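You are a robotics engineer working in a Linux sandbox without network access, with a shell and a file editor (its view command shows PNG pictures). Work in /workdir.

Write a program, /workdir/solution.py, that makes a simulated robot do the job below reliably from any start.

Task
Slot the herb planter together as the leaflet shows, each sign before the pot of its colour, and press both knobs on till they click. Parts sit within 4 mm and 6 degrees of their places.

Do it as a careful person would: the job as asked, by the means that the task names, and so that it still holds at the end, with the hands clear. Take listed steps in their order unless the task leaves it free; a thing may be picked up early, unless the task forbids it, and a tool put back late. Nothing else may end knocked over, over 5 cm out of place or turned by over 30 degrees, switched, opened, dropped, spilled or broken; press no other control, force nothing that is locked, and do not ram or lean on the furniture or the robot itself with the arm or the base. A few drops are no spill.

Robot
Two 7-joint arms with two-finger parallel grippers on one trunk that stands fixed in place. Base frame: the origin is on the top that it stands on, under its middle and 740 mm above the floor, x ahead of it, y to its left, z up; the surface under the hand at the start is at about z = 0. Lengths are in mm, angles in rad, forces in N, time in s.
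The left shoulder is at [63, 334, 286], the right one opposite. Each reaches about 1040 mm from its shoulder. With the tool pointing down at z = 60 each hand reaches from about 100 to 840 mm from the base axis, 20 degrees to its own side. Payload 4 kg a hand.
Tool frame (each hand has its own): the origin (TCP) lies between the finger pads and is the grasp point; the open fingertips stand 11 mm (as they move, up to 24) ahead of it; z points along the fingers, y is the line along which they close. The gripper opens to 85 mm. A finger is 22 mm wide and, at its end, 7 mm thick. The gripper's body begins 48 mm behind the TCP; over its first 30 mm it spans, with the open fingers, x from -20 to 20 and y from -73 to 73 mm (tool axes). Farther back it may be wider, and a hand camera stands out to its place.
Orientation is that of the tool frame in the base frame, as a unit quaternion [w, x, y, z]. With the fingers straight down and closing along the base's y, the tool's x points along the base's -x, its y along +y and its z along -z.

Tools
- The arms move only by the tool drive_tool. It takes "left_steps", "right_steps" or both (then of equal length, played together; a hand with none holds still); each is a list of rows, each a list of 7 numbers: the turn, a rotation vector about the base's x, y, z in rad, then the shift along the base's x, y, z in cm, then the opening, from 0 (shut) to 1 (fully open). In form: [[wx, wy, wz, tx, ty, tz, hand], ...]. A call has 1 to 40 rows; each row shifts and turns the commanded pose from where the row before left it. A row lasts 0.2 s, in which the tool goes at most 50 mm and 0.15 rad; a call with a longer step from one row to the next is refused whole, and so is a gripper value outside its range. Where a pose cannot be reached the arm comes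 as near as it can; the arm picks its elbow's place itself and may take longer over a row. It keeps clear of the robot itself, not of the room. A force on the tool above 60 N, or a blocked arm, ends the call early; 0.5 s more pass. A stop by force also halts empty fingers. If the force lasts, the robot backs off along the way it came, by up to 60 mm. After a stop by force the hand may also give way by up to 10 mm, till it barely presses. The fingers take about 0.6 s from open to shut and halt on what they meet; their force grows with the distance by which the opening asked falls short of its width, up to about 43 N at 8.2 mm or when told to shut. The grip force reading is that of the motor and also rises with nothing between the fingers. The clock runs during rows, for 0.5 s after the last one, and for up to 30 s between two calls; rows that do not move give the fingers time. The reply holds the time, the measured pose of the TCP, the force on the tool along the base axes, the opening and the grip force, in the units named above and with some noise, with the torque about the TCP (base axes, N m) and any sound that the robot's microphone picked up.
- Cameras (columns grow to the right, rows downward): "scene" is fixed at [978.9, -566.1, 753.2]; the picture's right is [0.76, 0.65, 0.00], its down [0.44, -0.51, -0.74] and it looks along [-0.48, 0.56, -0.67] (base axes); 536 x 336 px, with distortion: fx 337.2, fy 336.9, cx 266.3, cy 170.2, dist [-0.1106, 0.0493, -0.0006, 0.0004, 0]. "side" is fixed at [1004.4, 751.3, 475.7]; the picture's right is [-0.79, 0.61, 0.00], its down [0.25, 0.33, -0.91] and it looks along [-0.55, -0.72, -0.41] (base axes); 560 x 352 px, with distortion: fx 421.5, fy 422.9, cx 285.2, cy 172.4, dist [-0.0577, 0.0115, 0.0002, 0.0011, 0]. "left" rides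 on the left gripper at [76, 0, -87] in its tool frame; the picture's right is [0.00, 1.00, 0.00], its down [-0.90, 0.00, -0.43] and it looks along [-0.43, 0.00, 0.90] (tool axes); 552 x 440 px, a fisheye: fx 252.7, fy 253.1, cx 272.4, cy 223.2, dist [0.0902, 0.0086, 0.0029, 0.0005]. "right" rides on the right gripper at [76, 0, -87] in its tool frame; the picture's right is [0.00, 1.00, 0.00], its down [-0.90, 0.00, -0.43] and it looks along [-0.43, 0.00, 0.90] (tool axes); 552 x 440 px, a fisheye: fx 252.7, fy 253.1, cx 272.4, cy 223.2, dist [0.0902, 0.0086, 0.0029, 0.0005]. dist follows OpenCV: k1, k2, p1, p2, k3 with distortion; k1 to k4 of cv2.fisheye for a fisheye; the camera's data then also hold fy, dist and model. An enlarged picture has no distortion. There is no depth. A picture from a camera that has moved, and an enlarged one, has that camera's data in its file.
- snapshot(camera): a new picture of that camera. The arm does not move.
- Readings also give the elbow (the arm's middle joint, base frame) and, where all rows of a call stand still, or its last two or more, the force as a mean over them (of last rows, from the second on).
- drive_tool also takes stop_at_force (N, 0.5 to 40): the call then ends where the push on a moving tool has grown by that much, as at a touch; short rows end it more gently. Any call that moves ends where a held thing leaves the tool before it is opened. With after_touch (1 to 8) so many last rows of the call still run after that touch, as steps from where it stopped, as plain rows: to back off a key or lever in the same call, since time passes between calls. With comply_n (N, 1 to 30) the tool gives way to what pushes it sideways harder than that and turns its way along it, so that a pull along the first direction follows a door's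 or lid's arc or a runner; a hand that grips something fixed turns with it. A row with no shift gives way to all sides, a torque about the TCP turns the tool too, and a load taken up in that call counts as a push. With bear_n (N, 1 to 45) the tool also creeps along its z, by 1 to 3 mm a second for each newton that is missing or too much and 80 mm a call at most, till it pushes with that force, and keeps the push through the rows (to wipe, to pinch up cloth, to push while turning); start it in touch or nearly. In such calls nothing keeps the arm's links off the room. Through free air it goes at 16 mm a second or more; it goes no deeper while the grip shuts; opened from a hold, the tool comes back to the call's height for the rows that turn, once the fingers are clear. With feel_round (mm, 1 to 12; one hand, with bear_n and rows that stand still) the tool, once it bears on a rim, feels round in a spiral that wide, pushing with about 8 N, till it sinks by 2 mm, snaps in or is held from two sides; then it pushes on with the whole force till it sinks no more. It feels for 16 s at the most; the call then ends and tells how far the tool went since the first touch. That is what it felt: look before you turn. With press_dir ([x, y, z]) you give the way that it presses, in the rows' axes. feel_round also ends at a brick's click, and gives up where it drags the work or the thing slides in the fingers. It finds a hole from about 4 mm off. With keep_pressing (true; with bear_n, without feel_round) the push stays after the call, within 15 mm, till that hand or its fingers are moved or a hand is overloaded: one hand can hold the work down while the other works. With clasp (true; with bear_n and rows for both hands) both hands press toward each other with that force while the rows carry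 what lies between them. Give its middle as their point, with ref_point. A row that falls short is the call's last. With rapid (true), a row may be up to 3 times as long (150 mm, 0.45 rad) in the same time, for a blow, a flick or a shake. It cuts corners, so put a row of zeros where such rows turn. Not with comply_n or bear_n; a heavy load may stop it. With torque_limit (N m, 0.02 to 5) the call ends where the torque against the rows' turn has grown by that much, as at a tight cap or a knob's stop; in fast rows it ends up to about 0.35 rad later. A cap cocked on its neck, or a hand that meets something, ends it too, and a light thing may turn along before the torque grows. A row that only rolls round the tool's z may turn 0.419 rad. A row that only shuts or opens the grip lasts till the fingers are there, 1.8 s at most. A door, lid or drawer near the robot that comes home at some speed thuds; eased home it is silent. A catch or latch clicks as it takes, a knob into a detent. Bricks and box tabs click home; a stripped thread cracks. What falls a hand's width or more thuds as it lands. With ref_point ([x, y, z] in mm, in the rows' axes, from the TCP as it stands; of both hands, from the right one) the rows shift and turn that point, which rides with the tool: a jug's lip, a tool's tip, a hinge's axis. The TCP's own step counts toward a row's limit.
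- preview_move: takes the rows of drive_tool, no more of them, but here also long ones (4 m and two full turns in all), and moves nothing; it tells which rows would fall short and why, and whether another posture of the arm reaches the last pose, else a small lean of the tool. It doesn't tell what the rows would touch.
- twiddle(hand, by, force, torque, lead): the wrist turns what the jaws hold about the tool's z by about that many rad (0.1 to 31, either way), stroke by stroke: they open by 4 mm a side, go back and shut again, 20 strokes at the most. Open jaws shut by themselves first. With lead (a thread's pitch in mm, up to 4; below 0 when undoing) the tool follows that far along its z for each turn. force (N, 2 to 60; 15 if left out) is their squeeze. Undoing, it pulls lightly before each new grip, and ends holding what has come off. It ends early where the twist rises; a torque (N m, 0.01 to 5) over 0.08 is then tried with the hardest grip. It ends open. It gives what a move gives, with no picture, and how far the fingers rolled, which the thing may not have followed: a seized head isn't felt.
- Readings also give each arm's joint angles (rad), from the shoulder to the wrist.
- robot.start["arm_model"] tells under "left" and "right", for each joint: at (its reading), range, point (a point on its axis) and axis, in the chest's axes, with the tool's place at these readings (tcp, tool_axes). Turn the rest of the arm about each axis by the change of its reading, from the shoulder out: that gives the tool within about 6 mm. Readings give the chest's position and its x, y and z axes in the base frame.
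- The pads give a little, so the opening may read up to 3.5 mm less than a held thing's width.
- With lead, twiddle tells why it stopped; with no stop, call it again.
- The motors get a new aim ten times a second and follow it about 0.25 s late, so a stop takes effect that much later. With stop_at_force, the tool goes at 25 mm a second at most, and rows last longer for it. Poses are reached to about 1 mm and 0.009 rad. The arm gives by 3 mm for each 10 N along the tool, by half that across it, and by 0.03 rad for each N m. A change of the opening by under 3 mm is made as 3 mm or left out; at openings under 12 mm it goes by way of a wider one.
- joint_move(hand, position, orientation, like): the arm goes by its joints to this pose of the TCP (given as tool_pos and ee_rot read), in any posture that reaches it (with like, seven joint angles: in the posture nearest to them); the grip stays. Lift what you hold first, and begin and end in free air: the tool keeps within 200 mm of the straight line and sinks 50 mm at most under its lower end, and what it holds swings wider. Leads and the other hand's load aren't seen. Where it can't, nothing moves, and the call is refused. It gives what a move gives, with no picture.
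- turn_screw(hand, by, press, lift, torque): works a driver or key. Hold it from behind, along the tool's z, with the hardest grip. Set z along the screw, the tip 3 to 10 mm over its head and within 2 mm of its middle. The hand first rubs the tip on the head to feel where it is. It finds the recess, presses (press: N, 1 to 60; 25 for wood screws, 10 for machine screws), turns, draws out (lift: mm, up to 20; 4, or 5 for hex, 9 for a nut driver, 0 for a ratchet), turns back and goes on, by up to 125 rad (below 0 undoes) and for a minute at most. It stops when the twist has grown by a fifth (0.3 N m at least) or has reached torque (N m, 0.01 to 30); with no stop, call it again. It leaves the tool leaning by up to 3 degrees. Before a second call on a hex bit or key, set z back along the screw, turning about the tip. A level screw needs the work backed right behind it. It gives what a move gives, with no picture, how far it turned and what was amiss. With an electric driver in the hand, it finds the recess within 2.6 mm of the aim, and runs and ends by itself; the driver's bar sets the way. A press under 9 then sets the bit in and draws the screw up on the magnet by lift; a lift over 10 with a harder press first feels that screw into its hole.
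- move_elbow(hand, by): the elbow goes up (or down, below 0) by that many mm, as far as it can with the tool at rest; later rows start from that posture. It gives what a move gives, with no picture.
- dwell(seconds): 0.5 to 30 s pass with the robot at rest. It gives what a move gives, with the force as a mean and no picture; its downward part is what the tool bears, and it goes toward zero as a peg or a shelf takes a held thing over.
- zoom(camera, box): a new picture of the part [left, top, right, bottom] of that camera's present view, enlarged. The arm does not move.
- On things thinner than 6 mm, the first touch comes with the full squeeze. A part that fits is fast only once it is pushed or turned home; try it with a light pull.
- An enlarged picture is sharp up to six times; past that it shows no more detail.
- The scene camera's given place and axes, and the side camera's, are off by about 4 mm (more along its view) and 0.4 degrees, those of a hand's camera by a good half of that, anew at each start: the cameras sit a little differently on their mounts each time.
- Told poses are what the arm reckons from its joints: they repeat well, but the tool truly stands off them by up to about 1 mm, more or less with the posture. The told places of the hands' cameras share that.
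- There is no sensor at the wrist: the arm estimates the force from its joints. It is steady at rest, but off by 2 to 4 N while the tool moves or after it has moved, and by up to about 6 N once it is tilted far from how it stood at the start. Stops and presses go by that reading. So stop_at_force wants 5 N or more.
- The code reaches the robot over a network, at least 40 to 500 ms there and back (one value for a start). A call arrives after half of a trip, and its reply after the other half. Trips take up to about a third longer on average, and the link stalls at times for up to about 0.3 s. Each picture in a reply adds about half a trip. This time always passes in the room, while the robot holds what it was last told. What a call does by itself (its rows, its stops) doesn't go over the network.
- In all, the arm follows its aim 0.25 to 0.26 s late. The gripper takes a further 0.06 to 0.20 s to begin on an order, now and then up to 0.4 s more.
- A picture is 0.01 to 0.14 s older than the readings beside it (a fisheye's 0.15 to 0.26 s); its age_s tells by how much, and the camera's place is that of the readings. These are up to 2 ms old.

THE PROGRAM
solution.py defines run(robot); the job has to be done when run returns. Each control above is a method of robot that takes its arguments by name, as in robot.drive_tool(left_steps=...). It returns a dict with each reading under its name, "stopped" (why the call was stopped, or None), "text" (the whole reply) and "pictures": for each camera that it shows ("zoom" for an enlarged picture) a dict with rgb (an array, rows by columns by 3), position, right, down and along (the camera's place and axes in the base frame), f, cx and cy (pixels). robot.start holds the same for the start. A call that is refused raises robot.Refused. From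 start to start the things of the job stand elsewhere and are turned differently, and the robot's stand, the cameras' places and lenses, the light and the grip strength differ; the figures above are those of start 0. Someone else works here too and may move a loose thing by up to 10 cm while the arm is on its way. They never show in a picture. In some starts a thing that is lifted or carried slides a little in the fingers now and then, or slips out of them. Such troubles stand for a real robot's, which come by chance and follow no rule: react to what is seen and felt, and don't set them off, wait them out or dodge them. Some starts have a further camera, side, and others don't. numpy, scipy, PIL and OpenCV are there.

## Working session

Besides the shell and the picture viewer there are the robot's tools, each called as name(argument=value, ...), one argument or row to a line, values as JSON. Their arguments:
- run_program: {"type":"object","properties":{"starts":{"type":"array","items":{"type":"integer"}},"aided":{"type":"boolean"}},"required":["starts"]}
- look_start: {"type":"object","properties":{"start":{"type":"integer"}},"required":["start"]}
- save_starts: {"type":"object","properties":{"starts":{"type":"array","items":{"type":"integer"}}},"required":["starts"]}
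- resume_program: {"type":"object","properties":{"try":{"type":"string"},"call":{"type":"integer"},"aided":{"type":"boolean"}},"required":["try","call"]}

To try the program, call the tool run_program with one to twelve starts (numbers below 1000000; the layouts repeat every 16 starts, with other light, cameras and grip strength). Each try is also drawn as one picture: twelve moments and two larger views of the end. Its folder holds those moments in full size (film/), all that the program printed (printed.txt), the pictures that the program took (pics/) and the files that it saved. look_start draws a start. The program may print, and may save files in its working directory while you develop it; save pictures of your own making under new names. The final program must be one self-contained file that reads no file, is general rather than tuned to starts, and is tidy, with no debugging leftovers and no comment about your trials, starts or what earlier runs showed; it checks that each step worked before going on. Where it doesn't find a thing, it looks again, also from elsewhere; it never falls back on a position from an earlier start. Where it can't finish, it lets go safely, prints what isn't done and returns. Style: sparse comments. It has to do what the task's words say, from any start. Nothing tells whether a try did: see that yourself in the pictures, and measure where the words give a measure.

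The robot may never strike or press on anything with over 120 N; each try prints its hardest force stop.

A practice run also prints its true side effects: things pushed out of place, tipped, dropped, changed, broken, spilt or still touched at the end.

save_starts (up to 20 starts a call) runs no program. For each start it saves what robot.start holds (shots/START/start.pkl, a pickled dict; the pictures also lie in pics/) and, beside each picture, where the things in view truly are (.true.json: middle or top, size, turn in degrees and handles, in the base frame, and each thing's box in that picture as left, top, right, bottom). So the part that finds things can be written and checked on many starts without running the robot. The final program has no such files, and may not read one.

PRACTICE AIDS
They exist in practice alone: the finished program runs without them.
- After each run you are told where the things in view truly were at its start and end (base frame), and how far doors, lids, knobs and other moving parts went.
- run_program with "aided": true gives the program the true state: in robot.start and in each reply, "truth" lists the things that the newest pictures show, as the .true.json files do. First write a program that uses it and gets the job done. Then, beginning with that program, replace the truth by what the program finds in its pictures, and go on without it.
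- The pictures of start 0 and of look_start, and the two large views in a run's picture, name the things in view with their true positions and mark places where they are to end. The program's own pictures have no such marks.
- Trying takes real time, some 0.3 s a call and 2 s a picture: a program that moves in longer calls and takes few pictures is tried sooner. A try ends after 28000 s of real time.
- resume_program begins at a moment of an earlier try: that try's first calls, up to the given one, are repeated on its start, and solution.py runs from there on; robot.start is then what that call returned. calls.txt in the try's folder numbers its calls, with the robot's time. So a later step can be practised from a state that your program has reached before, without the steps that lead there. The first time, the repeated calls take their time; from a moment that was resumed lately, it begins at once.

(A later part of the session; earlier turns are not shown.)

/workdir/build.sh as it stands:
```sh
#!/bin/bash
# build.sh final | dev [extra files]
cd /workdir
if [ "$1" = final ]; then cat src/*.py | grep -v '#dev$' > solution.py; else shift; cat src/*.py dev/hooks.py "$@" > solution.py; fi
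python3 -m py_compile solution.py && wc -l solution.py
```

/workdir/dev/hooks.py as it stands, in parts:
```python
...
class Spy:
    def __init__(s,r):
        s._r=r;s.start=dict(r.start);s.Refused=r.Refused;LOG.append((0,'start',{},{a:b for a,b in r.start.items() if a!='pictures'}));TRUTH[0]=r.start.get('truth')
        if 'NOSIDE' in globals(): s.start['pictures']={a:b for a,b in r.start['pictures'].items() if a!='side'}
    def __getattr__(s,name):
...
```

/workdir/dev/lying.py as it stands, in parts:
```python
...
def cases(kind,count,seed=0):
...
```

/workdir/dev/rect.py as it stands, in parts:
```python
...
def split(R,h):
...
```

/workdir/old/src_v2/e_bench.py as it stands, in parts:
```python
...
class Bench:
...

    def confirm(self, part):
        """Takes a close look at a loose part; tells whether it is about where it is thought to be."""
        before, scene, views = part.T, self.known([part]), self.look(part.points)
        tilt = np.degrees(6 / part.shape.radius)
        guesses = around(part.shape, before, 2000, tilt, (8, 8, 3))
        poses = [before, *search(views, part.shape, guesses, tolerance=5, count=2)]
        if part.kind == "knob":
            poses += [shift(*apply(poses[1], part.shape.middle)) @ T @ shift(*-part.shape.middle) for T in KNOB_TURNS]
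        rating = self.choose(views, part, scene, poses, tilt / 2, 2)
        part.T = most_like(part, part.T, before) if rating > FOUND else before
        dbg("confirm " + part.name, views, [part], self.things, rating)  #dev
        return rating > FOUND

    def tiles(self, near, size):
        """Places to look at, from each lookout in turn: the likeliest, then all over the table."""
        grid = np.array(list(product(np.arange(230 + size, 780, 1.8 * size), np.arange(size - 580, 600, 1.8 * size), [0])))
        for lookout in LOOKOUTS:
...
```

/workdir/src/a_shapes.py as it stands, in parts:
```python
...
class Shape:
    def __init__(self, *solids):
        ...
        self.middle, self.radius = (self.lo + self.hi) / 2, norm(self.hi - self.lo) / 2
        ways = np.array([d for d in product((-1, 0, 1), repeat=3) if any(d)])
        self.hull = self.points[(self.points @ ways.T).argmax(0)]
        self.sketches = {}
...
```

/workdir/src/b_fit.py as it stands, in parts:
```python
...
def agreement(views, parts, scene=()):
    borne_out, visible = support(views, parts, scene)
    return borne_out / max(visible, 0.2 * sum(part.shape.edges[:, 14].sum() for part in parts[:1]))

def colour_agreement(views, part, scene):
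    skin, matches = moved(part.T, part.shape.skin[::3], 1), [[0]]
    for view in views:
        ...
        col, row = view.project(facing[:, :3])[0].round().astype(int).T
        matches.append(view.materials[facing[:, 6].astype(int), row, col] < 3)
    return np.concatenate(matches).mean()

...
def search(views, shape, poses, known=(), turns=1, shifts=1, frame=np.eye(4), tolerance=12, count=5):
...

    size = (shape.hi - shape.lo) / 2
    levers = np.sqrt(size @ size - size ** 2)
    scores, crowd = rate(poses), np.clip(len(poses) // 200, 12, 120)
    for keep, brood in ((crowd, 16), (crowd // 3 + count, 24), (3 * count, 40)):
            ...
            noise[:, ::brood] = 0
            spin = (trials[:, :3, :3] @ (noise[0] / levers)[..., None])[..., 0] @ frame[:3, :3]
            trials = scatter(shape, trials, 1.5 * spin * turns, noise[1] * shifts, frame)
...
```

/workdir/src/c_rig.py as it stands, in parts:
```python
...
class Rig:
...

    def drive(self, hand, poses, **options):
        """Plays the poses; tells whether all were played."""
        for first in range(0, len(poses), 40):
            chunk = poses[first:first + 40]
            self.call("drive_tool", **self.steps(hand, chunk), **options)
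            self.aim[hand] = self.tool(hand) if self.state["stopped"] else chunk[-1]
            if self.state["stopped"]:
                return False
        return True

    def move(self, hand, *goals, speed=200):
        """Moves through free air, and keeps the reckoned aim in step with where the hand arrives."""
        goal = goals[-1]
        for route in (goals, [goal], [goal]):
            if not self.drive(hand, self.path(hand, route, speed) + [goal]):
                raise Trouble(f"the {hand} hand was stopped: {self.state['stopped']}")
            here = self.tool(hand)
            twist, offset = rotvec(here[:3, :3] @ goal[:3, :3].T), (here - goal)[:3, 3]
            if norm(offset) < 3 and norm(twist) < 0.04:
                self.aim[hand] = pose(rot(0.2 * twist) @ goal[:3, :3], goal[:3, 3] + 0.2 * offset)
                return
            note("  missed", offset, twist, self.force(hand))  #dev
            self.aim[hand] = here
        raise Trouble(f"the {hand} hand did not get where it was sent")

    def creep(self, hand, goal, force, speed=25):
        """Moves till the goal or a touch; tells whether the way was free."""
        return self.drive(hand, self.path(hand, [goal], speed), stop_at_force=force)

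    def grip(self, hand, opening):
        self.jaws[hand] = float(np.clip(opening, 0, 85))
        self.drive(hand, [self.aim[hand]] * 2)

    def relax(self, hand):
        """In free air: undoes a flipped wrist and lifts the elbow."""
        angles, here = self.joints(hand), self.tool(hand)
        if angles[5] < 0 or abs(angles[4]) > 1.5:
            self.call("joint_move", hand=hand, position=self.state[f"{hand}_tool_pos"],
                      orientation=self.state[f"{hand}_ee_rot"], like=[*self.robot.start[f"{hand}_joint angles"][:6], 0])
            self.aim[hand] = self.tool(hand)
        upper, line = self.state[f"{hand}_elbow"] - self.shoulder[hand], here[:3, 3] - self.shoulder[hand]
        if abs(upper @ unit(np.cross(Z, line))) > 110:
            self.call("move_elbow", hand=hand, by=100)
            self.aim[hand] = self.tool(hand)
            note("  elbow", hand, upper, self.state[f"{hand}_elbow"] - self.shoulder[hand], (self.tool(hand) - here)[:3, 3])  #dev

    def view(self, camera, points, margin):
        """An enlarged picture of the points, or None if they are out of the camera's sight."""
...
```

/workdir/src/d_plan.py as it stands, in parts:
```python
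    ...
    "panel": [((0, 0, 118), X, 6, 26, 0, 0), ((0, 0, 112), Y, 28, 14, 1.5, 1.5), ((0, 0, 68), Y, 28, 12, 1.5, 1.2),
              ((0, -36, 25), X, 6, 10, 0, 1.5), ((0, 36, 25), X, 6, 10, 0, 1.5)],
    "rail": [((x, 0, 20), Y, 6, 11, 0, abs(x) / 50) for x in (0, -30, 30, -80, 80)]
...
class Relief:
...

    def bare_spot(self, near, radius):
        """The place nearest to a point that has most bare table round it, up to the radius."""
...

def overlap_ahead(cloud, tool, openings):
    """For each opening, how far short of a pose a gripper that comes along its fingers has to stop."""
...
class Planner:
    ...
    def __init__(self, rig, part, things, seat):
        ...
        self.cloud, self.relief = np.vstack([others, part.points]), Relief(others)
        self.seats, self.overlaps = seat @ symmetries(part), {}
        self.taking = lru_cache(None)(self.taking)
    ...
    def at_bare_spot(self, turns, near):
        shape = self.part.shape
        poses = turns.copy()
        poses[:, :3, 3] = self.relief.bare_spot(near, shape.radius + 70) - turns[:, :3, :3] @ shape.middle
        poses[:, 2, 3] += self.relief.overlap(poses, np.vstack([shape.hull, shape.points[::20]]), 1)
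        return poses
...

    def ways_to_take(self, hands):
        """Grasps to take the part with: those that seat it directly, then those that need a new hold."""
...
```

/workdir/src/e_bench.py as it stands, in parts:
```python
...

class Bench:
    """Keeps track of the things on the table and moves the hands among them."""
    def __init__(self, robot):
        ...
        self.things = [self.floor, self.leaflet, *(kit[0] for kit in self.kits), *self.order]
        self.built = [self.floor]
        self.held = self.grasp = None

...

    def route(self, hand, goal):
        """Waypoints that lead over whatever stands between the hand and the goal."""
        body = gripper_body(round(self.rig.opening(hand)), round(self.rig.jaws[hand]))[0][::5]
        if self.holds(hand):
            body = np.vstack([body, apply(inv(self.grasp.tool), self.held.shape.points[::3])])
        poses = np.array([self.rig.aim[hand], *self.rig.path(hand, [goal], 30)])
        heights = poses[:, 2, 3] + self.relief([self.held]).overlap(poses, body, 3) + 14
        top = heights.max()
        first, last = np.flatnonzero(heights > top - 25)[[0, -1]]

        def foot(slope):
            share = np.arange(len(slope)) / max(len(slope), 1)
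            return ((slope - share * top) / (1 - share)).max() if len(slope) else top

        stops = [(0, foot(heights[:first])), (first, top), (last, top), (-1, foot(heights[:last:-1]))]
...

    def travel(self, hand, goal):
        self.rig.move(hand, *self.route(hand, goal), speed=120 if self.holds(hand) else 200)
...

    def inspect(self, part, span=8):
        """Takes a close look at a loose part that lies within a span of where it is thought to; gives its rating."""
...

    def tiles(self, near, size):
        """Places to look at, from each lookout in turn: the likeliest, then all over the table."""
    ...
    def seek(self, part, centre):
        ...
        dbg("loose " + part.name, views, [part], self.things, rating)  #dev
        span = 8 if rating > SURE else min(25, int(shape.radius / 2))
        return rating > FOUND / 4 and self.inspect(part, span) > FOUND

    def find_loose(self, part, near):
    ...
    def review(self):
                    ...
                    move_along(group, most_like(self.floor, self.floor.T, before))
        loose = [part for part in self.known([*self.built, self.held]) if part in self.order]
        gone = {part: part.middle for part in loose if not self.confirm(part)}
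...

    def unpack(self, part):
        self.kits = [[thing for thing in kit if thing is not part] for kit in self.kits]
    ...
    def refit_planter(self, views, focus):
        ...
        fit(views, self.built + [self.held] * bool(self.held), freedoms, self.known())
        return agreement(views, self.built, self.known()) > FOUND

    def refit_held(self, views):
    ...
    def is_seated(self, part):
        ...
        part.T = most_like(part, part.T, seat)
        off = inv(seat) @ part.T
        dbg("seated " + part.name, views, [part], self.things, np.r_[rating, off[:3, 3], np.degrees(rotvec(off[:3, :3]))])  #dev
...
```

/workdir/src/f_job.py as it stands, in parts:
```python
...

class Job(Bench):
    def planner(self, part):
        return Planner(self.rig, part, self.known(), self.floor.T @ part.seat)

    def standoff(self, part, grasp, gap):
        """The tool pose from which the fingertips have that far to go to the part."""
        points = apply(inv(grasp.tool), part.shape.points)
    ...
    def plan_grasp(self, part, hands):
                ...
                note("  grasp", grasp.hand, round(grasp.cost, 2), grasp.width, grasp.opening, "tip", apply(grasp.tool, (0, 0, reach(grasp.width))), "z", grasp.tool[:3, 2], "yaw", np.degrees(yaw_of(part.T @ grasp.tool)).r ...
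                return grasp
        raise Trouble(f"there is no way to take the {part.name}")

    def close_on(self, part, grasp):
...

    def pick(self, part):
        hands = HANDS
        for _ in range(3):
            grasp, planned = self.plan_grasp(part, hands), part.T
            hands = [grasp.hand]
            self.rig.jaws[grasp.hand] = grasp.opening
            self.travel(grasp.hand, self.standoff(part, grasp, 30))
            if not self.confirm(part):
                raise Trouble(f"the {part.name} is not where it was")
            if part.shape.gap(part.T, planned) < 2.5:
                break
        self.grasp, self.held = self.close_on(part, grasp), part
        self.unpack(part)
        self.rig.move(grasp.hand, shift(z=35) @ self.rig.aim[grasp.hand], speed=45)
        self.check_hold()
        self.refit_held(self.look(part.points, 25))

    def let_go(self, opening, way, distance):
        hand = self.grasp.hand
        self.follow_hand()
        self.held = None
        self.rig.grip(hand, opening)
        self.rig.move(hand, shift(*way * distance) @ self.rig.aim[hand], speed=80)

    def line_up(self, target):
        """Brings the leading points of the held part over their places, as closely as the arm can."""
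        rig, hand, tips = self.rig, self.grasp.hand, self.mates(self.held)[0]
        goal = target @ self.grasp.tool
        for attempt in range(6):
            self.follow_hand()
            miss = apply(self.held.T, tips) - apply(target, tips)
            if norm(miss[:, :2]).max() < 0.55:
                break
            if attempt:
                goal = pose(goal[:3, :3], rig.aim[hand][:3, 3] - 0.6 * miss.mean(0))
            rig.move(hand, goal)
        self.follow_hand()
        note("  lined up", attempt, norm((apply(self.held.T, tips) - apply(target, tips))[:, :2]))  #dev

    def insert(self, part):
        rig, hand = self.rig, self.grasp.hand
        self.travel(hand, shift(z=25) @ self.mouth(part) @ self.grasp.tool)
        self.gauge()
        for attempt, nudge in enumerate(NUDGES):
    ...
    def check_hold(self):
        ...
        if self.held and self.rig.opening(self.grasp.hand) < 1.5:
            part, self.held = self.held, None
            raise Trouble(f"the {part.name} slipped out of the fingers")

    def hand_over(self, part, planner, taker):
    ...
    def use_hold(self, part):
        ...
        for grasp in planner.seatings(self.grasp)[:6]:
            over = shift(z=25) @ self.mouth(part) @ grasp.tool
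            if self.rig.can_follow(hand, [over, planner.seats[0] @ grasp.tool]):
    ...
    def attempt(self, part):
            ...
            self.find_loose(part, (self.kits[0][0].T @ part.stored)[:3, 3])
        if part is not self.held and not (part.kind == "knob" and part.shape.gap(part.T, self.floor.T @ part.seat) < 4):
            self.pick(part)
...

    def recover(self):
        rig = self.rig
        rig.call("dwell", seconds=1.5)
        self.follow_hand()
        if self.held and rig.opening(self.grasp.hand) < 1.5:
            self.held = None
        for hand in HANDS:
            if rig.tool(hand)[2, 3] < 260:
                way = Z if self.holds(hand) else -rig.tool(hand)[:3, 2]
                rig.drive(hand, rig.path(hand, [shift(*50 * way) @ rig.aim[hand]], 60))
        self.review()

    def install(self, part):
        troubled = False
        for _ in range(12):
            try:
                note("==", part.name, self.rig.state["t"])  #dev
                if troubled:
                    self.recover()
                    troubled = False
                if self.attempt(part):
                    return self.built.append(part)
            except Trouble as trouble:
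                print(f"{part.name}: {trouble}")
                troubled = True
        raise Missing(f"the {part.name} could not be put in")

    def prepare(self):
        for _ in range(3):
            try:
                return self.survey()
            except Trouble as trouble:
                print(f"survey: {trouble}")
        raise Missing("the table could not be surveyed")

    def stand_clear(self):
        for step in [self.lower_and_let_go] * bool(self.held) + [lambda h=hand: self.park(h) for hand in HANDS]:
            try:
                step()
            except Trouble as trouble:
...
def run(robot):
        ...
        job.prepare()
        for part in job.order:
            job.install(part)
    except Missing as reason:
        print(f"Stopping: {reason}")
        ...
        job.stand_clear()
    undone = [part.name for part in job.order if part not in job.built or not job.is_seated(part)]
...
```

View /tmp/a.png

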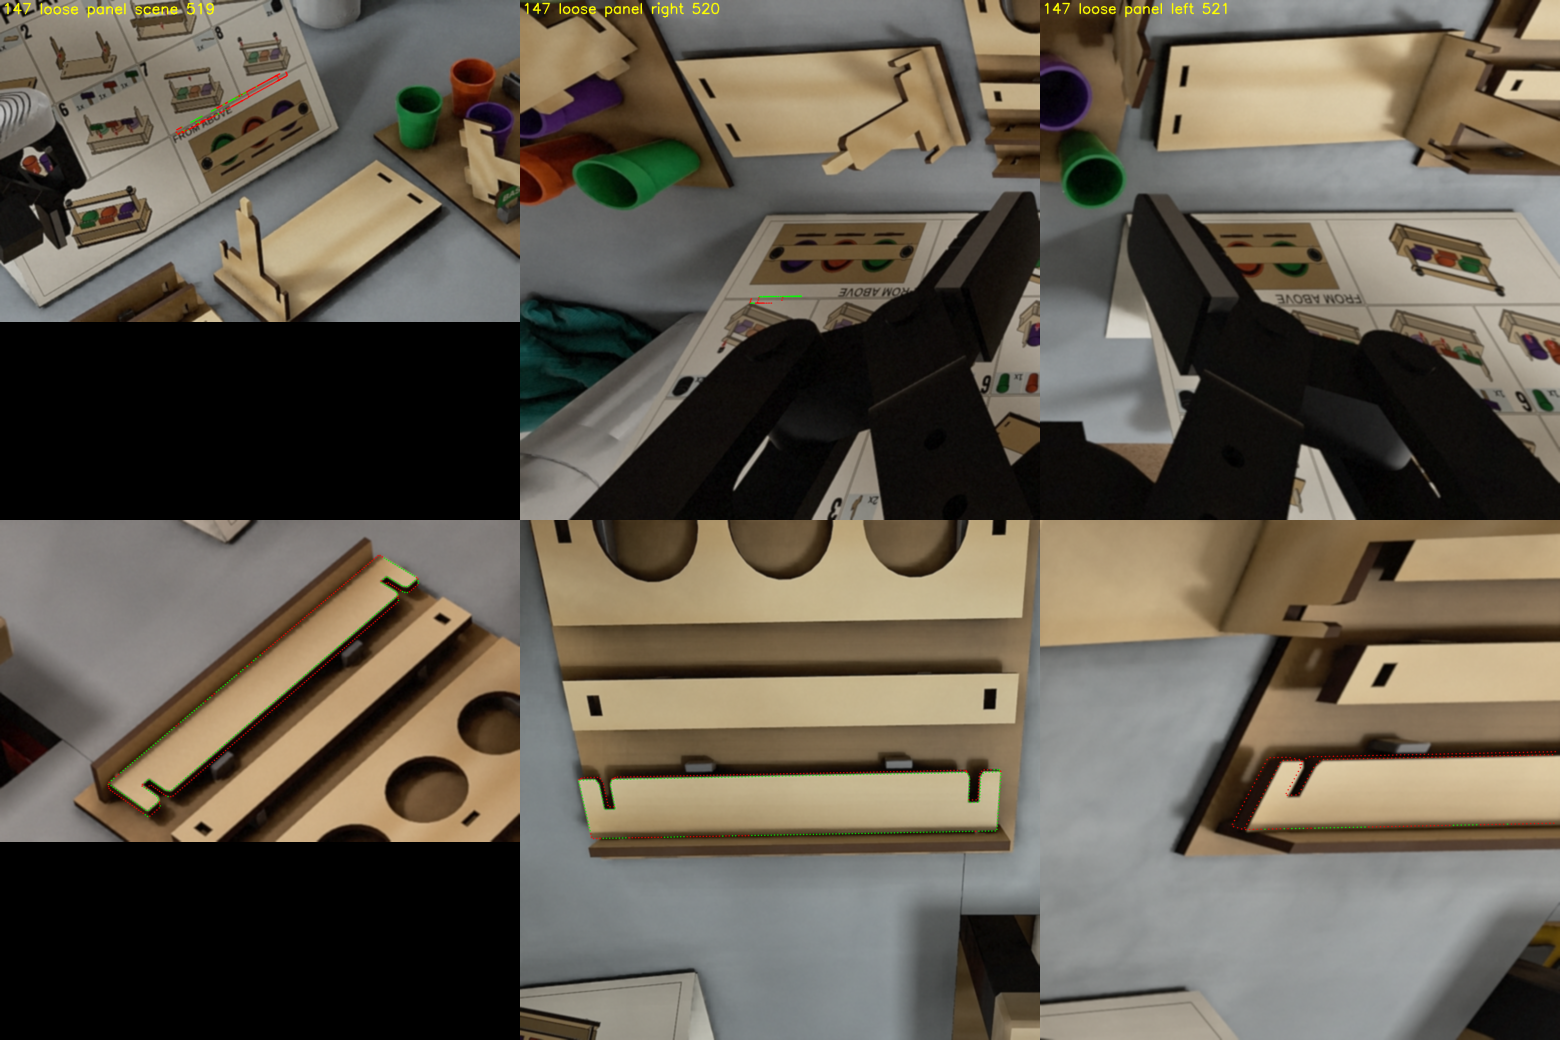

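```bash
cd /workdir && python3 - <<'E'
exec(open('dev/sub.py').read())
sub('src/a_shapes.py',("""        ways = np.array([d for d in product((-1, 0, 1), repeat=3) if any(d)])
""","""        self.levers = np.sqrt(self.radius ** 2 - (self.hi - self.middle) ** 2)
        ways = np.array([d for d in product((-1, 0, 1), repeat=3) if any(d)])
"""))
sub('src/b_fit.py',
("""    size = (shape.hi - shape.lo) / 2
    levers = np.sqrt(size @ size - size ** 2)
""",""),("noise[0] / levers","noise[0] / shape.levers"),
("moved(part.T, part.shape.skin[::3], 1), [[0]]","moved(part.T, part.shape.skin[::3], 1), []"),
("matches.append(view.materials","matches.extend(view.materials"),
("    return np.concatenate(matches).mean()","    return sum(matches) / max(len(matches), len(skin) / 4)"),
("0.2 * sum(part.shape.edges[:, 14].sum() for part in parts[:1]))","parts[0].shape.edges[:, 14].sum() / 5)"))
between('src/e_bench.py','    def inspect(self','    def tiles(','''    def confirm(self, part):
        """Takes a close look at a loose part; tells whether it is about where it is thought to be."""
        shape, before, scene, views = part.shape, part.T, self.known([part]), self.look(part.points, 22)
        for span, count in ((8, 2), (min(25, shape.radius), 5)):
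            guesses = around(shape, before, 500 * count ** 2, np.degrees(0.75 * span / shape.levers), span, before)
            poses = [part.T, *search(views, shape, guesses, tolerance=3 + span / 4, count=count)]
            if part.kind == "knob":
                poses += [shift(*apply(poses[1], shape.middle)) @ T @ shift(*-shape.middle) for T in KNOB_TURNS]
            rating = self.choose(views, part, scene, poses, np.degrees(3 / shape.radius), 2)
            if rating > SURE:
                break
        part.T = most_like(part, part.T, before) if rating > FOUND else before
        dbg("confirm " + part.name, views, [part], self.things, rating)  #dev
        return rating > FOUND

''')
sub('src/e_bench.py',("""        span = 8 if rating > SURE else min(25, int(shape.radius / 2))
        return rating > FOUND / 4 and self.inspect(part, span) > FOUND
""","""        return rating > FOUND / 4 and self.confirm(part)
"""))
E
python3 dev/seek.py 3 14.4:35 14.4:71 14.4:130 14.6:29 14.6:54 14.6:56 14.7:82 14.9:23 & python3 dev/seek.py 3 14.12:29 14.12:32 14.12:112 14.12:147 14.14:100 14.13:287 14.7:48; wait
```

```text
14.12:29 panel  | 1 [0.14 0.66] e1 t71/71 | 0 [0.12 0.13] e89 t112/71 | 1 [0.19 0.66] e1 t71/71 2
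14.4:35 rail  | 1 [0.6 0.6] e2 t77/75 | 1 [0.6 0.6] e2 t77/75 | 1 [0.6 0.6] e2 t77/75 3
14.12:32 panel  | 0 [0.22 0.22] e294 t99/71 | 0 [0.18 0.21] e389 t95/71 | 0 [0.14 0.18] e327 t86/71 3
14.4:71 pot  | 1 [0.67 0.67] e2 t83/83 | 1 [0.66 0.66] e2 t83/83 | 1 [0.66 0.66] e2 t83/83 2
14.4:130 sign  | 1 [0.65 0.65] e1 t90/90 | 1 [0.65 0.65] e1 t90/90 | 1 [0.65 0.65] e1 t90/90 2
14.12:112 panel  | 0 [0.13 0.16] e377 t80/71 | 0 [0.19 0.24] e281 t95/71 | 0 [0.13 0.17] e427 t91/71 3
14.6:29 panel  | 1 [0.63 0.63] e2 t90/90 | 1 [0.63 0.64] e2 t90/90 | 1 [0.63 0.63] e2 t90/90 2
14.12:147 panel  | 0 [0.24 0.24] e310 t88/71 | 0 [0.25 0.25] e287 t93/71 | 0 [0.19 0.22] e322 t92/71 3
14.6:54 rail  | 1 [0.43 0.44] e7 t47/90 | 1 [0.43 0.43] e7 t47/90 | 1 [0.42 0.43] e7 t47/90 3
14.14:100 sign  | 1 [0.65 0.65] e2 t90/90 | 1 [0.65 0.65] e2 t90/90 | 1 [0.65 0.65] e2 t90/90 2
14.13:287 bar  | 1 [0.72 0.72] e2 t1/0 | 1 [0.72 0.72] e2 t1/0 | 1 [0.69 0.72] e2 t1/0 2
14.6:56 rail  | 0 [0.09] e22 t14/90 | 1 [0.23 0.49] e2 t97/90 | 1 [0.38 0.41] e6 t48/90 3
14.7:82 pot  | 1 [0.28 0.49] e3 t5/0 | 1 [0.42 0.67] e2 t0/0 | 1 [0.4  0.67] e2 t0/0 3
14.7:48 deck  | 1 [0.71 0.71] e2 t0/0 | 1 [0.71 0.71] e2 t0/0 | 1 [0.71 0.71] e2 t0/0 3
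14.9:23 panel  | 1 [0.66 0.66] e2 t94/94 | 1 [0.66 0.66] e2 t94/94 | 1 [0.66 0.66] e2 t94/94 2
```

```bash
cd /workdir; cat > /tmp/x.py <<'E'
np.set_printoptions(precision=2,suppress=True,linewidth=200)
def run(robot):
    rig=Rig(robot);h='right';home=downward((490,-330,320),0)
    rig.move(h,home);print(rig.tool(h)[:3,3],rig.joints(h))
    for goal in (downward((860,-330,320),0),shift(330,-330,330)@turn(Y,75)@DOWN,shift(900,-330,300)@turn(Y,-85)@DOWN):
        ok=rig.drive(h,rig.path(h,[goal],200));print(ok,rig.tool(h)[:3,3],rig.joints(h),rig.state['stopped'],[l for l in rig.state['text'].split('\n') if not l.startswith(('left_','right_','t:','chest'))])
        rig.drive(h,rig.path(h,[home],200));print('back',rig.tool(h)[:3,3],rotvec(rig.tool(h)[:3,:3]@home[:3,:3].T),rig.joints(h))
    q=np.array(rig.joints(h));q[4]+=np.pi;q[5]*=-1;q[6]-=2.5
    rig.call('joint_move',hand=h,position=rig.state['right_tool_pos'],orientation=rig.state['right_ee_rot'],like=q.tolist());print('flipped',rig.joints(h));rig.aim[h]=rig.tool(h)
    rig.relax(h);print('relaxed',rig.tool(h)[:3,3],rig.joints(h))
    rig.move(h,downward((500,-300,300),20));print(rig.tool(h)[:3,3],rig.joints(h))
def note(*a):print(*a)
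E
cat src/*.py /tmp/x.py > solution.py
```

```text
(no output)
```

run_program(
  starts=[0],
  aided=true,
)

```text
start 0: the program crashed; ended at 28 s after 8 calls; force stops 0; side effects: none; picture: runs/015_start0/film.png
truly, at the start (base frame, mm): planter floor middle [435.0, -26.0, 9.0], turned 90.0 degrees; end panel middle [427.0, 384.0, 81.0], turned 86.0 degrees; side rail middle [445.0, -304.0, 24.0], turned 89.0 degrees; end panel middle [431.0, 432.0, 81.0], turned 86.0 degrees; side rail middle [407.0, -303.0, 24.0], turned 89.0 degrees; planter deck middle [580.0, -307.0, 23.0], turned 89.0 degrees; handle bar middle [488.0, -305.0, 25.0], turned 89.0 degrees; herb pot middle [391.0, 226.0, 37.0], turned 86.0 degrees; basil sign middle [556.0, 210.0, 33.0], turned 86.0 degrees; herb pot middle [398.0, 314.0, 37.0], turned 86.0 degrees; thyme sign middle [548.0, 282.0, 33.0], turned 86.0 degrees; herb pot middle [470.0, 264.0, 37.0], turned 86.0 degrees; sage sign middle [567.0, 353.0, 33.0], turned 86.0 degrees; locking knob middle [642.0, 324.0, 9.0], turned -39.0 degrees; locking knob middle [539.0, 439.0, 15.0], turned 167.0 degrees; pot board middle [488.0, 317.0, 14.0], turned 86.0 degrees
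truly, at the end (base frame, mm): planter floor middle [435.0, -26.0, 9.0], turned 90.0 degrees; end panel middle [427.0, 384.0, 81.0], turned 86.0 degrees; side rail middle [445.0, -304.0, 24.0], turned 89.0 degrees; end panel middle [431.0, 432.0, 81.0], turned 86.0 degrees; side rail middle [407.0, -303.0, 24.0], turned 89.0 degrees; planter deck middle [580.0, -307.0, 23.0], turned 89.0 degrees; handle bar middle [488.0, -305.0, 25.0], turned 89.0 degrees; herb pot middle [391.0, 226.0, 37.0], turned 86.0 degrees; basil sign middle [556.0, 210.0, 33.0], turned 86.0 degrees; herb pot middle [398.0, 314.0, 37.0], turned 86.0 degrees; thyme sign middle [548.0, 282.0, 33.0], turned 86.0 degrees; herb pot middle [470.0, 264.0, 37.0], turned 86.0 degrees; sage sign middle [567.0, 353.0, 33.0], turned 86.0 degrees; locking knob middle [642.0, 324.0, 9.0], turned -39.0 degrees; locking knob middle [539.0, 439.0, 15.0], turned 167.0 degrees; tape dispenser middle [150.0, -480.0, 156.0], turned 170.0 degrees
[ 490.1 -330.5  319. ] [0.106, 0.29, 0.152, 1.477, -0.045, 1.375, 0.049]
True [ 710.2 -330.9  319.2] [0.002, 1.049, 0.147, 0.079, -0.141, 2.012, 0.012] None ['right hand out of reach, approached as far as the arm can: row 8 (row 8: joint 4, 6 at its end (1 is at the shoulder); short by 37.0 mm and 0.0 rad)', "right joints allow a turn about the tool's z of: [2.967, -2.967]"]
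back [ 340.  -330.7  318.9] [ 0.   -0.01  0.  ] [0.154, -0.066, 0.15, 1.885, 0.01, 1.318, -0.003]
True [ 179.7 -330.4  329.7] [0.105, 0.536, 0.154, 1.904, 0.007, 2.019, 0.086] None ["right joints allow a turn about the tool's z of: [0.349, -6.109]"]
back [ 339.8 -331.1  319.5] [ 0.  0. -0.] [0.136, -0.061, 0.134, 1.878, 0.009, 1.326, -0.005]
True [ 750.7 -330.8  299.9] [-0.183, 0.688, -0.251, 2.07, -0.03, -1.087, 0.169] None ["right joints allow a turn about the tool's z of: [5.76, -5.76]"]
back [ 339.1 -331.1  319.4] [ 0.   -0.01 -0.  ] [0.124, -0.07, 0.124, 1.887, 0.007, 1.318, -0.003]
Traceback (most recent call last):
  File "solution.py", line 709, in call
    self.state = getattr(self.robot, control)(**arguments)
                 ~~~~~~~~~~~~~~~~~~~~~~~~~~~~^^^^^^^^^^^^^
Refused: it found no way there; nothing moved

The above exception was the direct cause of the following exception:

Traceback (most recent call last):
  File "solution.py", line 1708, in run
    rig.call('joint_move',hand=h,position=rig.state['right_tool_pos'],orientation=rig.state['right_ee_rot'],like=q.tolist());print('flipped',rig.joints(h));rig.aim[h]=rig.tool(h)
    ~~~~~~~~^^^^^^^^^^^^^^^^^^^^^^^^^^^^^^^^^^^^^^^^^^^^^^^^^^^^^^^^^^^^^^^^^^^^^^^^^^^^^^^^^^^^^^^^^^^^^^^^^^^^^^^^^^^^^^^^
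  File "solution.py", line 711, in call
    raise Trouble(f"{control} was refused: {refusal}") from refusal
<run_path>.Trouble: joint_move was refused: it found no way there; nothing moved
```

```bash
cd /workdir; grep -l "joint_move\|move_elbow" runs/01[234]*/out.txt; python3 - <<'E'
exec(open('dev/sub.py').read())
between('src/c_rig.py','    def drive(self','    def creep(','''    def drive(self, hand, poses, **options):
        """Plays the poses; tells whether all were reached."""
        for first in range(0, len(poses), 40):
            chunk = poses[first:first + 40]
            self.call("drive_tool", **self.steps(hand, chunk), **options)
            if self.state["stopped"] or "out of reach" in self.state["text"]:
                self.aim[hand] = self.tool(hand)
                return False
            self.aim[hand] = chunk[-1]
        return True

    def move(self, hand, *goals, speed=200):
        """Moves through free air, and keeps the reckoned aim in step with where the hand arrives."""
        goal = goals[-1]
        for route in (goals, [goal]):
            self.drive(hand, self.path(hand, route, speed) + [goal])
            if self.state["stopped"]:
                raise Trouble(self.state["stopped"])
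            here = self.tool(hand)
            twist, offset = rotvec(here[:3, :3] @ goal[:3, :3].T), (here - goal)[:3, 3]
            if norm(offset) < 3 and norm(twist) < 0.04:
                self.aim[hand] = pose(rot(0.2 * twist) @ goal[:3, :3], goal[:3, 3] + 0.2 * offset)
                return
            note("  missed", offset, twist, self.force(hand))  #dev
            if self.force(hand) @ unit(offset) > 4:
                raise Trouble(f"the {hand} hand has met something")
            self.aim[hand] = here
            if norm(offset) > 20:
                break
        raise Trouble(f"the {hand} hand did not get where it was sent")

''')
between('src/c_rig.py','    def relax(','    def view(','''    def relax(self, hand):
        """In free air: undoes a flipped wrist and lifts the elbow."""
        angles, usual = self.joints(hand), [*self.robot.start[f"{hand}_joint angles"][:6], 0]
        position, orientation = self.state[f"{hand}_tool_pos"], self.state[f"{hand}_ee_rot"]
        if angles[5] < 0 or abs(angles[4]) > 1.5:
            self.call("joint_move", hand=hand, position=position, orientation=orientation, like=usual)
            self.aim[hand] = self.tool(hand)
        sideways = unit(np.cross(Z, position - self.shoulder[hand]))
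        if abs((self.state[f"{hand}_elbow"] - self.shoulder[hand]) @ sideways) > 110:
            self.call("move_elbow", hand=hand, by=100)
            self.aim[hand] = self.tool(hand)

''')
between('src/d_plan.py','    def bare_spot(','def overlap_ahead(','''    def room(self, spots, height):
        """How far each spot is from anything that stands higher than that."""
        return cv2.distanceTransform((self.maps[0] < height).astype(np.uint8), cv2.DIST_L2, 3)[self.cells(spots)]


''')
sub('src/d_plan.py',
("""        self.seats, self.overlaps =""","""        self.lo, self.hi = np.array([others[:, 0].max() - 300, others[:, 1].min() + 30]), others.max(0)[:2] - 30
        self.seats, self.overlaps ="""),
("""        shape = self.part.shape
        poses = turns.copy()
        poses[:, :3, 3] = self.relief.bare_spot(near, shape.radius + 70) - turns[:, :3, :3] @ shape.middle
""","""        \"\"\"The part, turned in these ways, on the barest bit of table near a point.\"\"\"
        shape, poses = self.part.shape, turns.copy()
        spots = np.array(list(product(*map(np.arange, self.lo, self.hi, (10, 10)), [0])))
        merit = np.minimum(self.relief.room(spots, 3), shape.radius + 70) - 0.05 * norm(spots - near)
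        poses[:, :3, 3] = spots[merit.argmax()] - turns[:, :3, :3] @ shape.middle
"""),
("""    def ways_to_take(""","""    def drags(self):
        \"\"\"Hands, touches and shifts with which shut fingertips can draw the part into the open.\"\"\"
        part, points = self.part, self.part.points[::4]
        spots = moved(part.T, part.shape.skin, 1)
        spots = spots[spots[:, 5] > 0.85, :3]
        spots = spots[~part.shape.hides(part.T, part.middle + 5000 * Z, spots + Z)]
        spots = spots[norm(spots - points.mean(0)).argsort()[::len(spots) // 8 + 1]]
        paths = []
        for yaw in range(0, 360, 15):
            path = np.array([shift(*turn(Z, yaw)[:3, 0] * length) for length in range(0, 130, 8)])
            overlap, middle = self.relief.overlap(path, points, 0), apply_each(path, part.middle[None])[:, 0, :2]
            room = self.relief.room(apply_each(path, points), points[:, 2].max() + 3).clip(0, 70)
            merit = room.min(1) + room.mean(1) - np.arange(len(path)) - norm(middle - middle.clip(self.lo, self.hi))
            merit[np.maximum.accumulate(overlap) > max(overlap[0], 0) + 2.5] = -np.inf
            paths.append((merit.max() - merit[0], path[:merit.argmax() + 1]))
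        for gain, path in sorted(paths, key=lambda p: -p[0]):
            for spot, yaw in product(spots if gain > 4 else [], sorted(range(-120, 121, 30), key=abs)):
                touch = downward(spot + reach(0) * Z, yaw)
                if self.relief.overlap(path[::-3] @ touch, *gripper_body(0)).max() <= 0:
                    yield min(HANDS, key=lambda hand: self.rig.effort(hand, HOVER @ touch)), touch, path[-1]
                    break

    def ways_to_take("""))
between('src/e_bench.py','    def route(','    def travel(','''    def route(self, hand, goal):
        """Waypoints that lead over whatever stands between the hand and the goal."""
        body = gripper_body(round(self.rig.opening(hand)), round(self.rig.jaws[hand]))[0][::5]
        if self.holds(hand):
            body = np.vstack([body, apply(inv(self.grasp.tool), self.held.shape.points[::3])])
        poses = np.array([self.rig.aim[hand], *self.rig.path(hand, [goal], 30)])
        heights = poses[:, 2, 3] + self.relief([self.held]).overlap(poses, body, 3)
        for clearance in (32, 22, 12) if self.holds(hand) else (14, 6):
            way = arch(poses, heights + clearance) + [goal]
            if np.isfinite(self.rig.effort(hand, np.array(way))).all():
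                break
        return way

''')
sub('src/e_bench.py',("""class Bench:""","""def arch(poses, heights):
    \"\"\"Four waypoints that keep a straight path above the given heights; none if it is already.\"\"\"
    if (heights <= poses[:, 2, 3]).all():
        return []
    top = heights.max()
    first, last = np.flatnonzero(heights > top - 25)[[0, -1]]

    def foot(slope):
        share = np.arange(len(slope)) / max(len(slope), 1)
        return ((slope - share * top) / (1 - share)).max() if len(slope) else top

    stops = [(0, foot(heights[:first])), (first, top), (last, top), (-1, foot(heights[:last:-1]))]
    return [shift(z=max(0, height - poses[k, 2, 3])) @ poses[k] for k, height in stops]


class Bench:"""),
("        self.built = [self.floor]\n","        self.built, self.lost = [self.floor], {}\n"),
("""        part.T = most_like(part, part.T, before) if rating > FOUND else before
""","""        sunk = self.relief([part, self.held]).overlap(part.T[None], shape.hull, 0)[0] - 0.4
        part.T = shift(z=sunk * (0 < sunk < 2.5)) @ most_like(part, part.T, before) if rating > FOUND else before
"""),
("""        return agreement(views, self.built, self.known()) > FOUND
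""","""        borne_out, visible = np.transpose([support(views, [part], self.known()) for part in self.built])
        note("    planter", borne_out / (visible + 1), visible.round())  #dev
        return borne_out.sum() > FOUND * visible.sum() and (borne_out > FOUND / 2 * (visible - 100)).all()
"""))
between('src/e_bench.py','        loose = [part for part in self.known(','    def unpack(','''        for part in self.known([self.held]):
            if part in self.order and not (self.stays(part) if part in self.built else self.confirm(part)):
                self.lose(part)
        for part in list(self.lost):
            self.find_loose(part, self.lost[part])
            del self.lost[part]

    def lose(self, part):
        self.unpack(part)
        self.built = [thing for thing in self.built if thing is not part]
        self.lost[part], part.T = part.middle, None
        if part is self.held:
            self.held = None

''')
between('src/e_bench.py','        off = inv(seat) @ part.T','5.5))','''        off = inv(seat) @ part.T  #dev
        dbg("seated " + part.name, views, [part], self.things, np.r_[rating, off[:3, 3], np.degrees(rotvec(off[:3, :3]))])  #dev
        return rating > 0.7 * FOUND and self.at_seat(part)

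    def at_seat(self, part):
        seat = self.floor.T @ part.seat
        twist = np.degrees(norm(rotvec((inv(seat) @ most_like(part, part.T, seat))[:3, :3])))
        return norm(part.middle - apply(seat, part.shape.middle)) < 3.2 and twist < (12 if part.kind == "knob" else @@''')
sub('src/e_bench.py',("@@5.5))","""5.5)

    def stays(self, part):
        \"\"\"Tells whether a part is still in its place; the deck locks the panels and rails in.\"\"\"
        return (part.kind in ("panel", "rail") and self.deck in self.built) or self.is_seated(part)"""))

between('src/f_job.py','    def pick(','    def let_go(','''    def pick(self, part):
        hands = HANDS
        for _ in range(4):
            grasp, planned, place = self.plan_grasp(part, hands), part.T, part.middle
            if grasp is None:
                self.drag(part)
                raise Trouble(f"the {part.name} lay where the fingers could not take it")
            hands = [grasp.hand]
            self.rig.jaws[grasp.hand] = grasp.opening
            self.travel(grasp.hand, self.standoff(part, grasp, 30))
            if not (self.confirm(part) or self.seek(part, place)):
                part.T = planned
                self.lose(part)
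                raise Trouble(f"the {part.name} is not where it was")
            if part.shape.gap(part.T, planned) < 2.5:
                break
            if norm(part.middle - place) > 12:
                self.unpack(part)
                raise Trouble(f"the {part.name} has moved")
        self.grasp, self.held = self.close_on(part, grasp), part
        self.unpack(part)
        self.rig.move(grasp.hand, shift(z=35) @ self.rig.aim[grasp.hand], speed=45)
        self.check_hold()
        self.refit_held(self.look(part.points, 25))

    def drag(self, part):
        rig = self.rig
        for hand, touch, way in islice(self.planner(part).drags(), 6):
            self.park(other(hand))
            rig.jaws[hand], above = 0, shift(z=20) @ touch
            if rig.can_follow(hand, self.route(hand, above) + [touch, way @ touch]):
                note("  drag", hand, touch[:3, 3], way[:3, 3])  #dev
                self.travel(hand, above)
                rig.creep(hand, shift(z=-9) @ touch, 7)
                rig.drive(hand, [shift(z=-4) @ rig.aim[hand]] * 2)
                start = rig.tool(hand)
                rig.creep(hand, way @ rig.aim[hand], 16)
                note("  dragged", (rig.tool(hand) - start)[:3, 3], rig.force(hand))  #dev
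                part.T = shift(*(rig.tool(hand) - start)[:2, 3]) @ part.T
                return rig.move(hand, shift(z=40) @ rig.aim[hand], speed=60)

''')
sub('src/f_job.py',
("""                return grasp
        raise Trouble(f"there is no way to take the {part.name}")
""","""                return grasp
        return None if hands is HANDS else self.plan_grasp(part, HANDS)
"""),
("""        self.travel(hand, shift(z=25) @ self.mouth(part) @ self.grasp.tool)
""","""        self.travel(hand, shift(z=35) @ self.mouth(part) @ self.grasp.tool)
        self.check_hold()
"""),
("over = shift(z=25) @","over = shift(z=35) @"),
("""            part, self.held = self.held, None
            raise Trouble(f"the {part.name} slipped out of the fingers")
""","""            raise Trouble(f"the {self.held.name} slipped out of the fingers")
"""),
("""not (part.kind == "knob" and part.shape.gap(part.T, self.floor.T @ part.seat) < 4):""","not self.at_seat(part):"))
between('src/f_job.py','    def recover(','    def prepare(','''    def recover(self):
        rig = self.rig
        rig.call("dwell", seconds=1.5)
        self.follow_hand()
        if self.held and rig.opening(self.grasp.hand) < 1.5:
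            self.lose(self.held)
        for hand in HANDS:
            if rig.tool(hand)[2, 3] < 260:
                way = Z if self.holds(hand) else -rig.tool(hand)[:3, 2]
                rig.drive(hand, rig.path(hand, [shift(*50 * way) @ rig.aim[hand]], 60))
        if self.held:
            self.follow_hand()
            self.refit_held(self.look(self.held.points, 60))
        self.review()

    def assemble(self):
        """Goes through the leaflet's steps; within a step, a part that gives trouble waits for the others."""
        setbacks, troubled = dict.fromkeys(self.order, 0), False
        while pending := [part for part in self.order if part not in self.built]:
            step = [part for part in pending if part.kind == pending[0].kind]
            part = self.held or min(step, key=lambda candidate: setbacks[candidate] // 3)
            if setbacks[part] >= 15:
                raise Missing(f"the {part.name} could not be put in")
            note("==", part.name, self.rig.state["t"], troubled)  #dev
            try:
                if troubled:
                    self.recover()
                    troubled = False
                elif part not in step:
                    self.set_down(part, self.planner(part))
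                elif self.attempt(part):
                    self.built.append(part)
                else:
                    setbacks[part] += 1
            except Trouble as trouble:
                print(f"{part.name}: {trouble}")
                setbacks[part], troubled = setbacks[part] + 1, True

''')
sub('src/f_job.py',("""        for part in job.order:
            job.install(part)
""","        job.assemble()\n"),("not job.is_seated(part)]","not job.stays(part)]"))
E
./build.sh dev && cat > /tmp/t.py <<'E'
exec(open('/workdir/dev/lying.py').read().split("if __name__")[0])
def way(pl):
    if pl.grasps(HANDS,count=1):return 'D'
    gv=pl.grasps(HANDS,seat=False,count=500)
    return '.' if not gv else 'H' if next(pl.handovers(gv),0) else 'S' if next(pl.set_downs(gv),0) else 'x'
def chain(j,p):
    out=''
    for k in range(3):
        p.T=shift(z=min(2.5,j.relief([p]).overlap(p.T[None],p.shape.points,0)[0]-.4))@p.T
        pl=j.planner(p);out+=way(pl)
        if out[-1] not in '.x':break
        d=next(pl.drags(),None)
        if d is None:out+='!';break
        p.T=d[2]@p.T;out+='%d'%norm(d[2][:3,3])
    return out
if sys.argv[1]=='real':
  for n,tag in (('14.9','confirm green sign'),('14.14','confirm purple sign'),('14.6','loose rail')):
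    r=Run(n);j,p,v=job_at(r,last(r,tag));print(n,chain(j,p))
for kind in sys.argv[2:]:
    t=time.time();print(kind,[c for c in (chain(j,p) for j,p in cases(kind,24)) if len(c)>1],round(time.time()-t))
E
python3 /tmp/t.py real sign knob & python3 /tmp/t.py no panel; wait
```

```text
runs/014_start9/out.txt
1828 solution.py
14.9 .128H
14.14 .104.!
14.6 .127H
sign ['.56H', '.112H', '.64H', '.32.!', '.56H', '.96H', '.71H', '.80H'] 17
knob ['.63S', '.!', '.!', '.!'] 23
panel ['.!', '.16.!', '.64S', '.!', '.!', '.!'] 128
```

```bash
cd /workdir && python3 - <<'E'
exec(open('dev/sub.py').read())
sub('src/d_plan.py',("points[:, 2].max() + 3).clip(0, 70)","points[:, 2].mean() + 1).clip(0, 70)"))
sub('src/f_job.py',("""                self.drag(part)
                raise Trouble(f"the {part.name} lay where""","""                if part in self.cramped:
                    self.drag(part)
                self.cramped.add(part)
                raise Trouble(f"the {part.name} lay where"""),
("key=lambda candidate: setbacks[candidate] // 3)","key=lambda p: (p in self.cramped, setbacks[p] // 3))"),
("""class Job(Bench):
""","""class Job(Bench):
    def __init__(self, robot):
        super().__init__(robot)
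        self.cramped = set()

"""))
E
sed -i '/^if sys.argv\[1\]/,$d' /tmp/t.py; cp /tmp/t.py dev/chain.py; cat >> dev/chain.py <<'E'
ims=[]
for kind in sys.argv[2:]:
  for j,p in cases(kind,24):
    pl=j.planner(p)
    if pl.grasps(HANDS,seat=False,count=1):continue
    T0=p.T;c=chain(j,p);print(c,end=' ')
    if c[-1] in '!.x0123456789':
        m=j.relief([p]).maps[0];im=cv2.cvtColor((255*(m/160).clip(0,1)**.4).astype('u1'),cv2.COLOR_GRAY2BGR)
        for T,col in ((T0,(0,255,0)),(p.T,(0,0,255))):
            q=(apply(T,p.shape.points)[:,:2]-ROOM_LO).astype(int).clip(0,ROOM_HI-ROOM_LO-1);im[q[:,0],q[:,1]]=col
        im=cv2.copyMakeBorder(im,150,150,150,150,0);a,b=(p.middle[:2]-ROOM_LO).astype(int);ims.append(im[a:a+300,b:b+300])
mont(ims,sys.argv[1],6,300)
E
python3 dev/chain.py /tmp/b.png sign knob & python3 dev/chain.py /tmp/c.png panel; wait; python3 -c "
import cv2,numpy as np
a,b=cv2.imread('/tmp/b.png'),cv2.imread('/tmp/c.png');w=max(a.shape[1],b.shape[1]);cv2.imwrite('/tmp/a.png',np.vstack([np.pad(x,((0,0),(0,w-x.shape[1]),(0,0))) for x in (a,b)]))"; grep -o "'joint_move[^)]*)\|'move_elbow[^)]*)" runs/014_start9/out.txt; grep elbow runs/014_start9/out.txt | cut -c1-200
```

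```text
.88H .80H .64H .56H .72H .96H .71H .80H .63S .119D .119D .127D .! .16.! .64S .! .! .! 'joint_move': (1, 11)Traceback (most recent call last):
  File "/workdir/dev/chain.py", line 27, in <module>
    mont(ims,sys.argv[1],6,300)
    ~~~~^^^^^^^^^^^^^^^^^^^^^^^
  File "/workdir/mont.py", line 5, in mont
    H=max(i.shape[0] for i in ims);W=max(i.shape[1] for i in ims)
ValueError: max() iterable argument is empty
```

View /tmp/a.png

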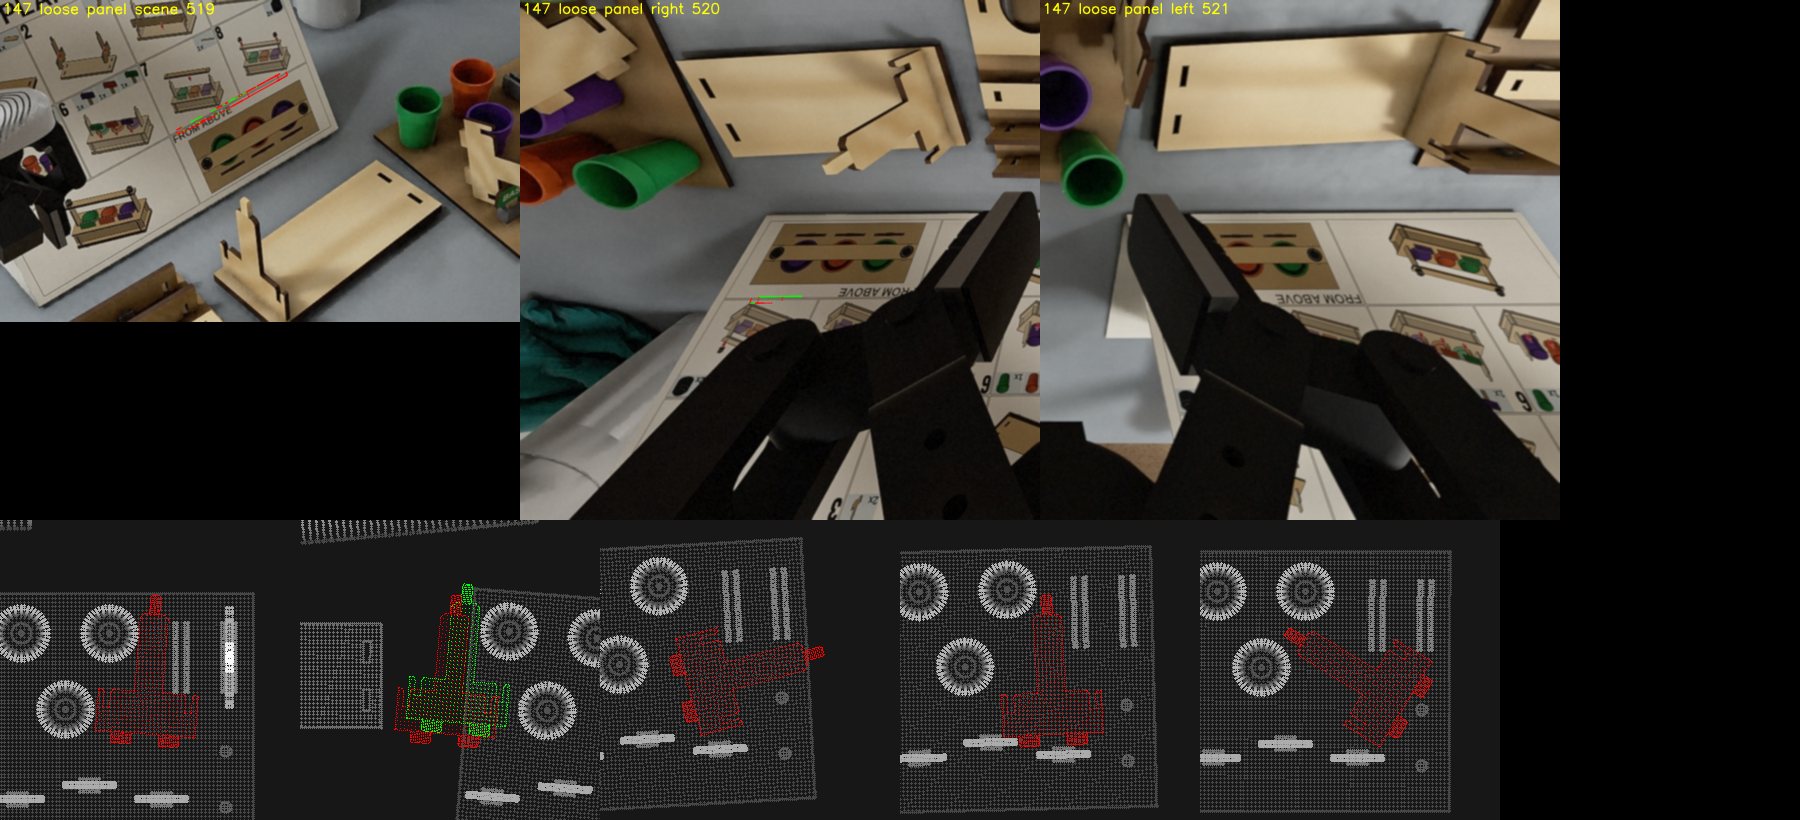

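```bash
cd /workdir && python3 - <<'E'
exec(open('dev/sub.py').read())
sub('src/d_plan.py',("""              ((0, -36, 25), X, 6, 10, 0, 1.5), ((0, 36, 25), X, 6, 10, 0, 1.5)],""",
"""              ((0, 0, 90), Y, 28, 12, 1.5, 1.4), ((0, 0, 143), Y, 10, 6, 1.5, 2.2), ((0, 0, -1), Y, 68, 6, 1.5, 2),
              ((0, -36, 25), X, 6, 10, 0, 1.5), ((0, 36, 25), X, 6, 10, 0, 1.5)],"""))
sub('dev/hooks.py',("if 'NOSIDE' in globals():","if 'NOSIDE' in globals() and int(r.start['left_tool_pos'][1]*10)%NOSIDE==0:"))
E
cat > /tmp/cfg.py <<'E'
SALT=2
CHANCE=dict(panel=.3,rail=.35,deck=.3,pot=.2,sign=.35,bar=.4,knob=.4)
NOSIDE=2
E
./build.sh dev dev/drops.py /tmp/cfg.py; timeout 500 python3 dev/chain.py /tmp/c.png panel
```

```text
1860 solution.py
.! .16H .! 
```

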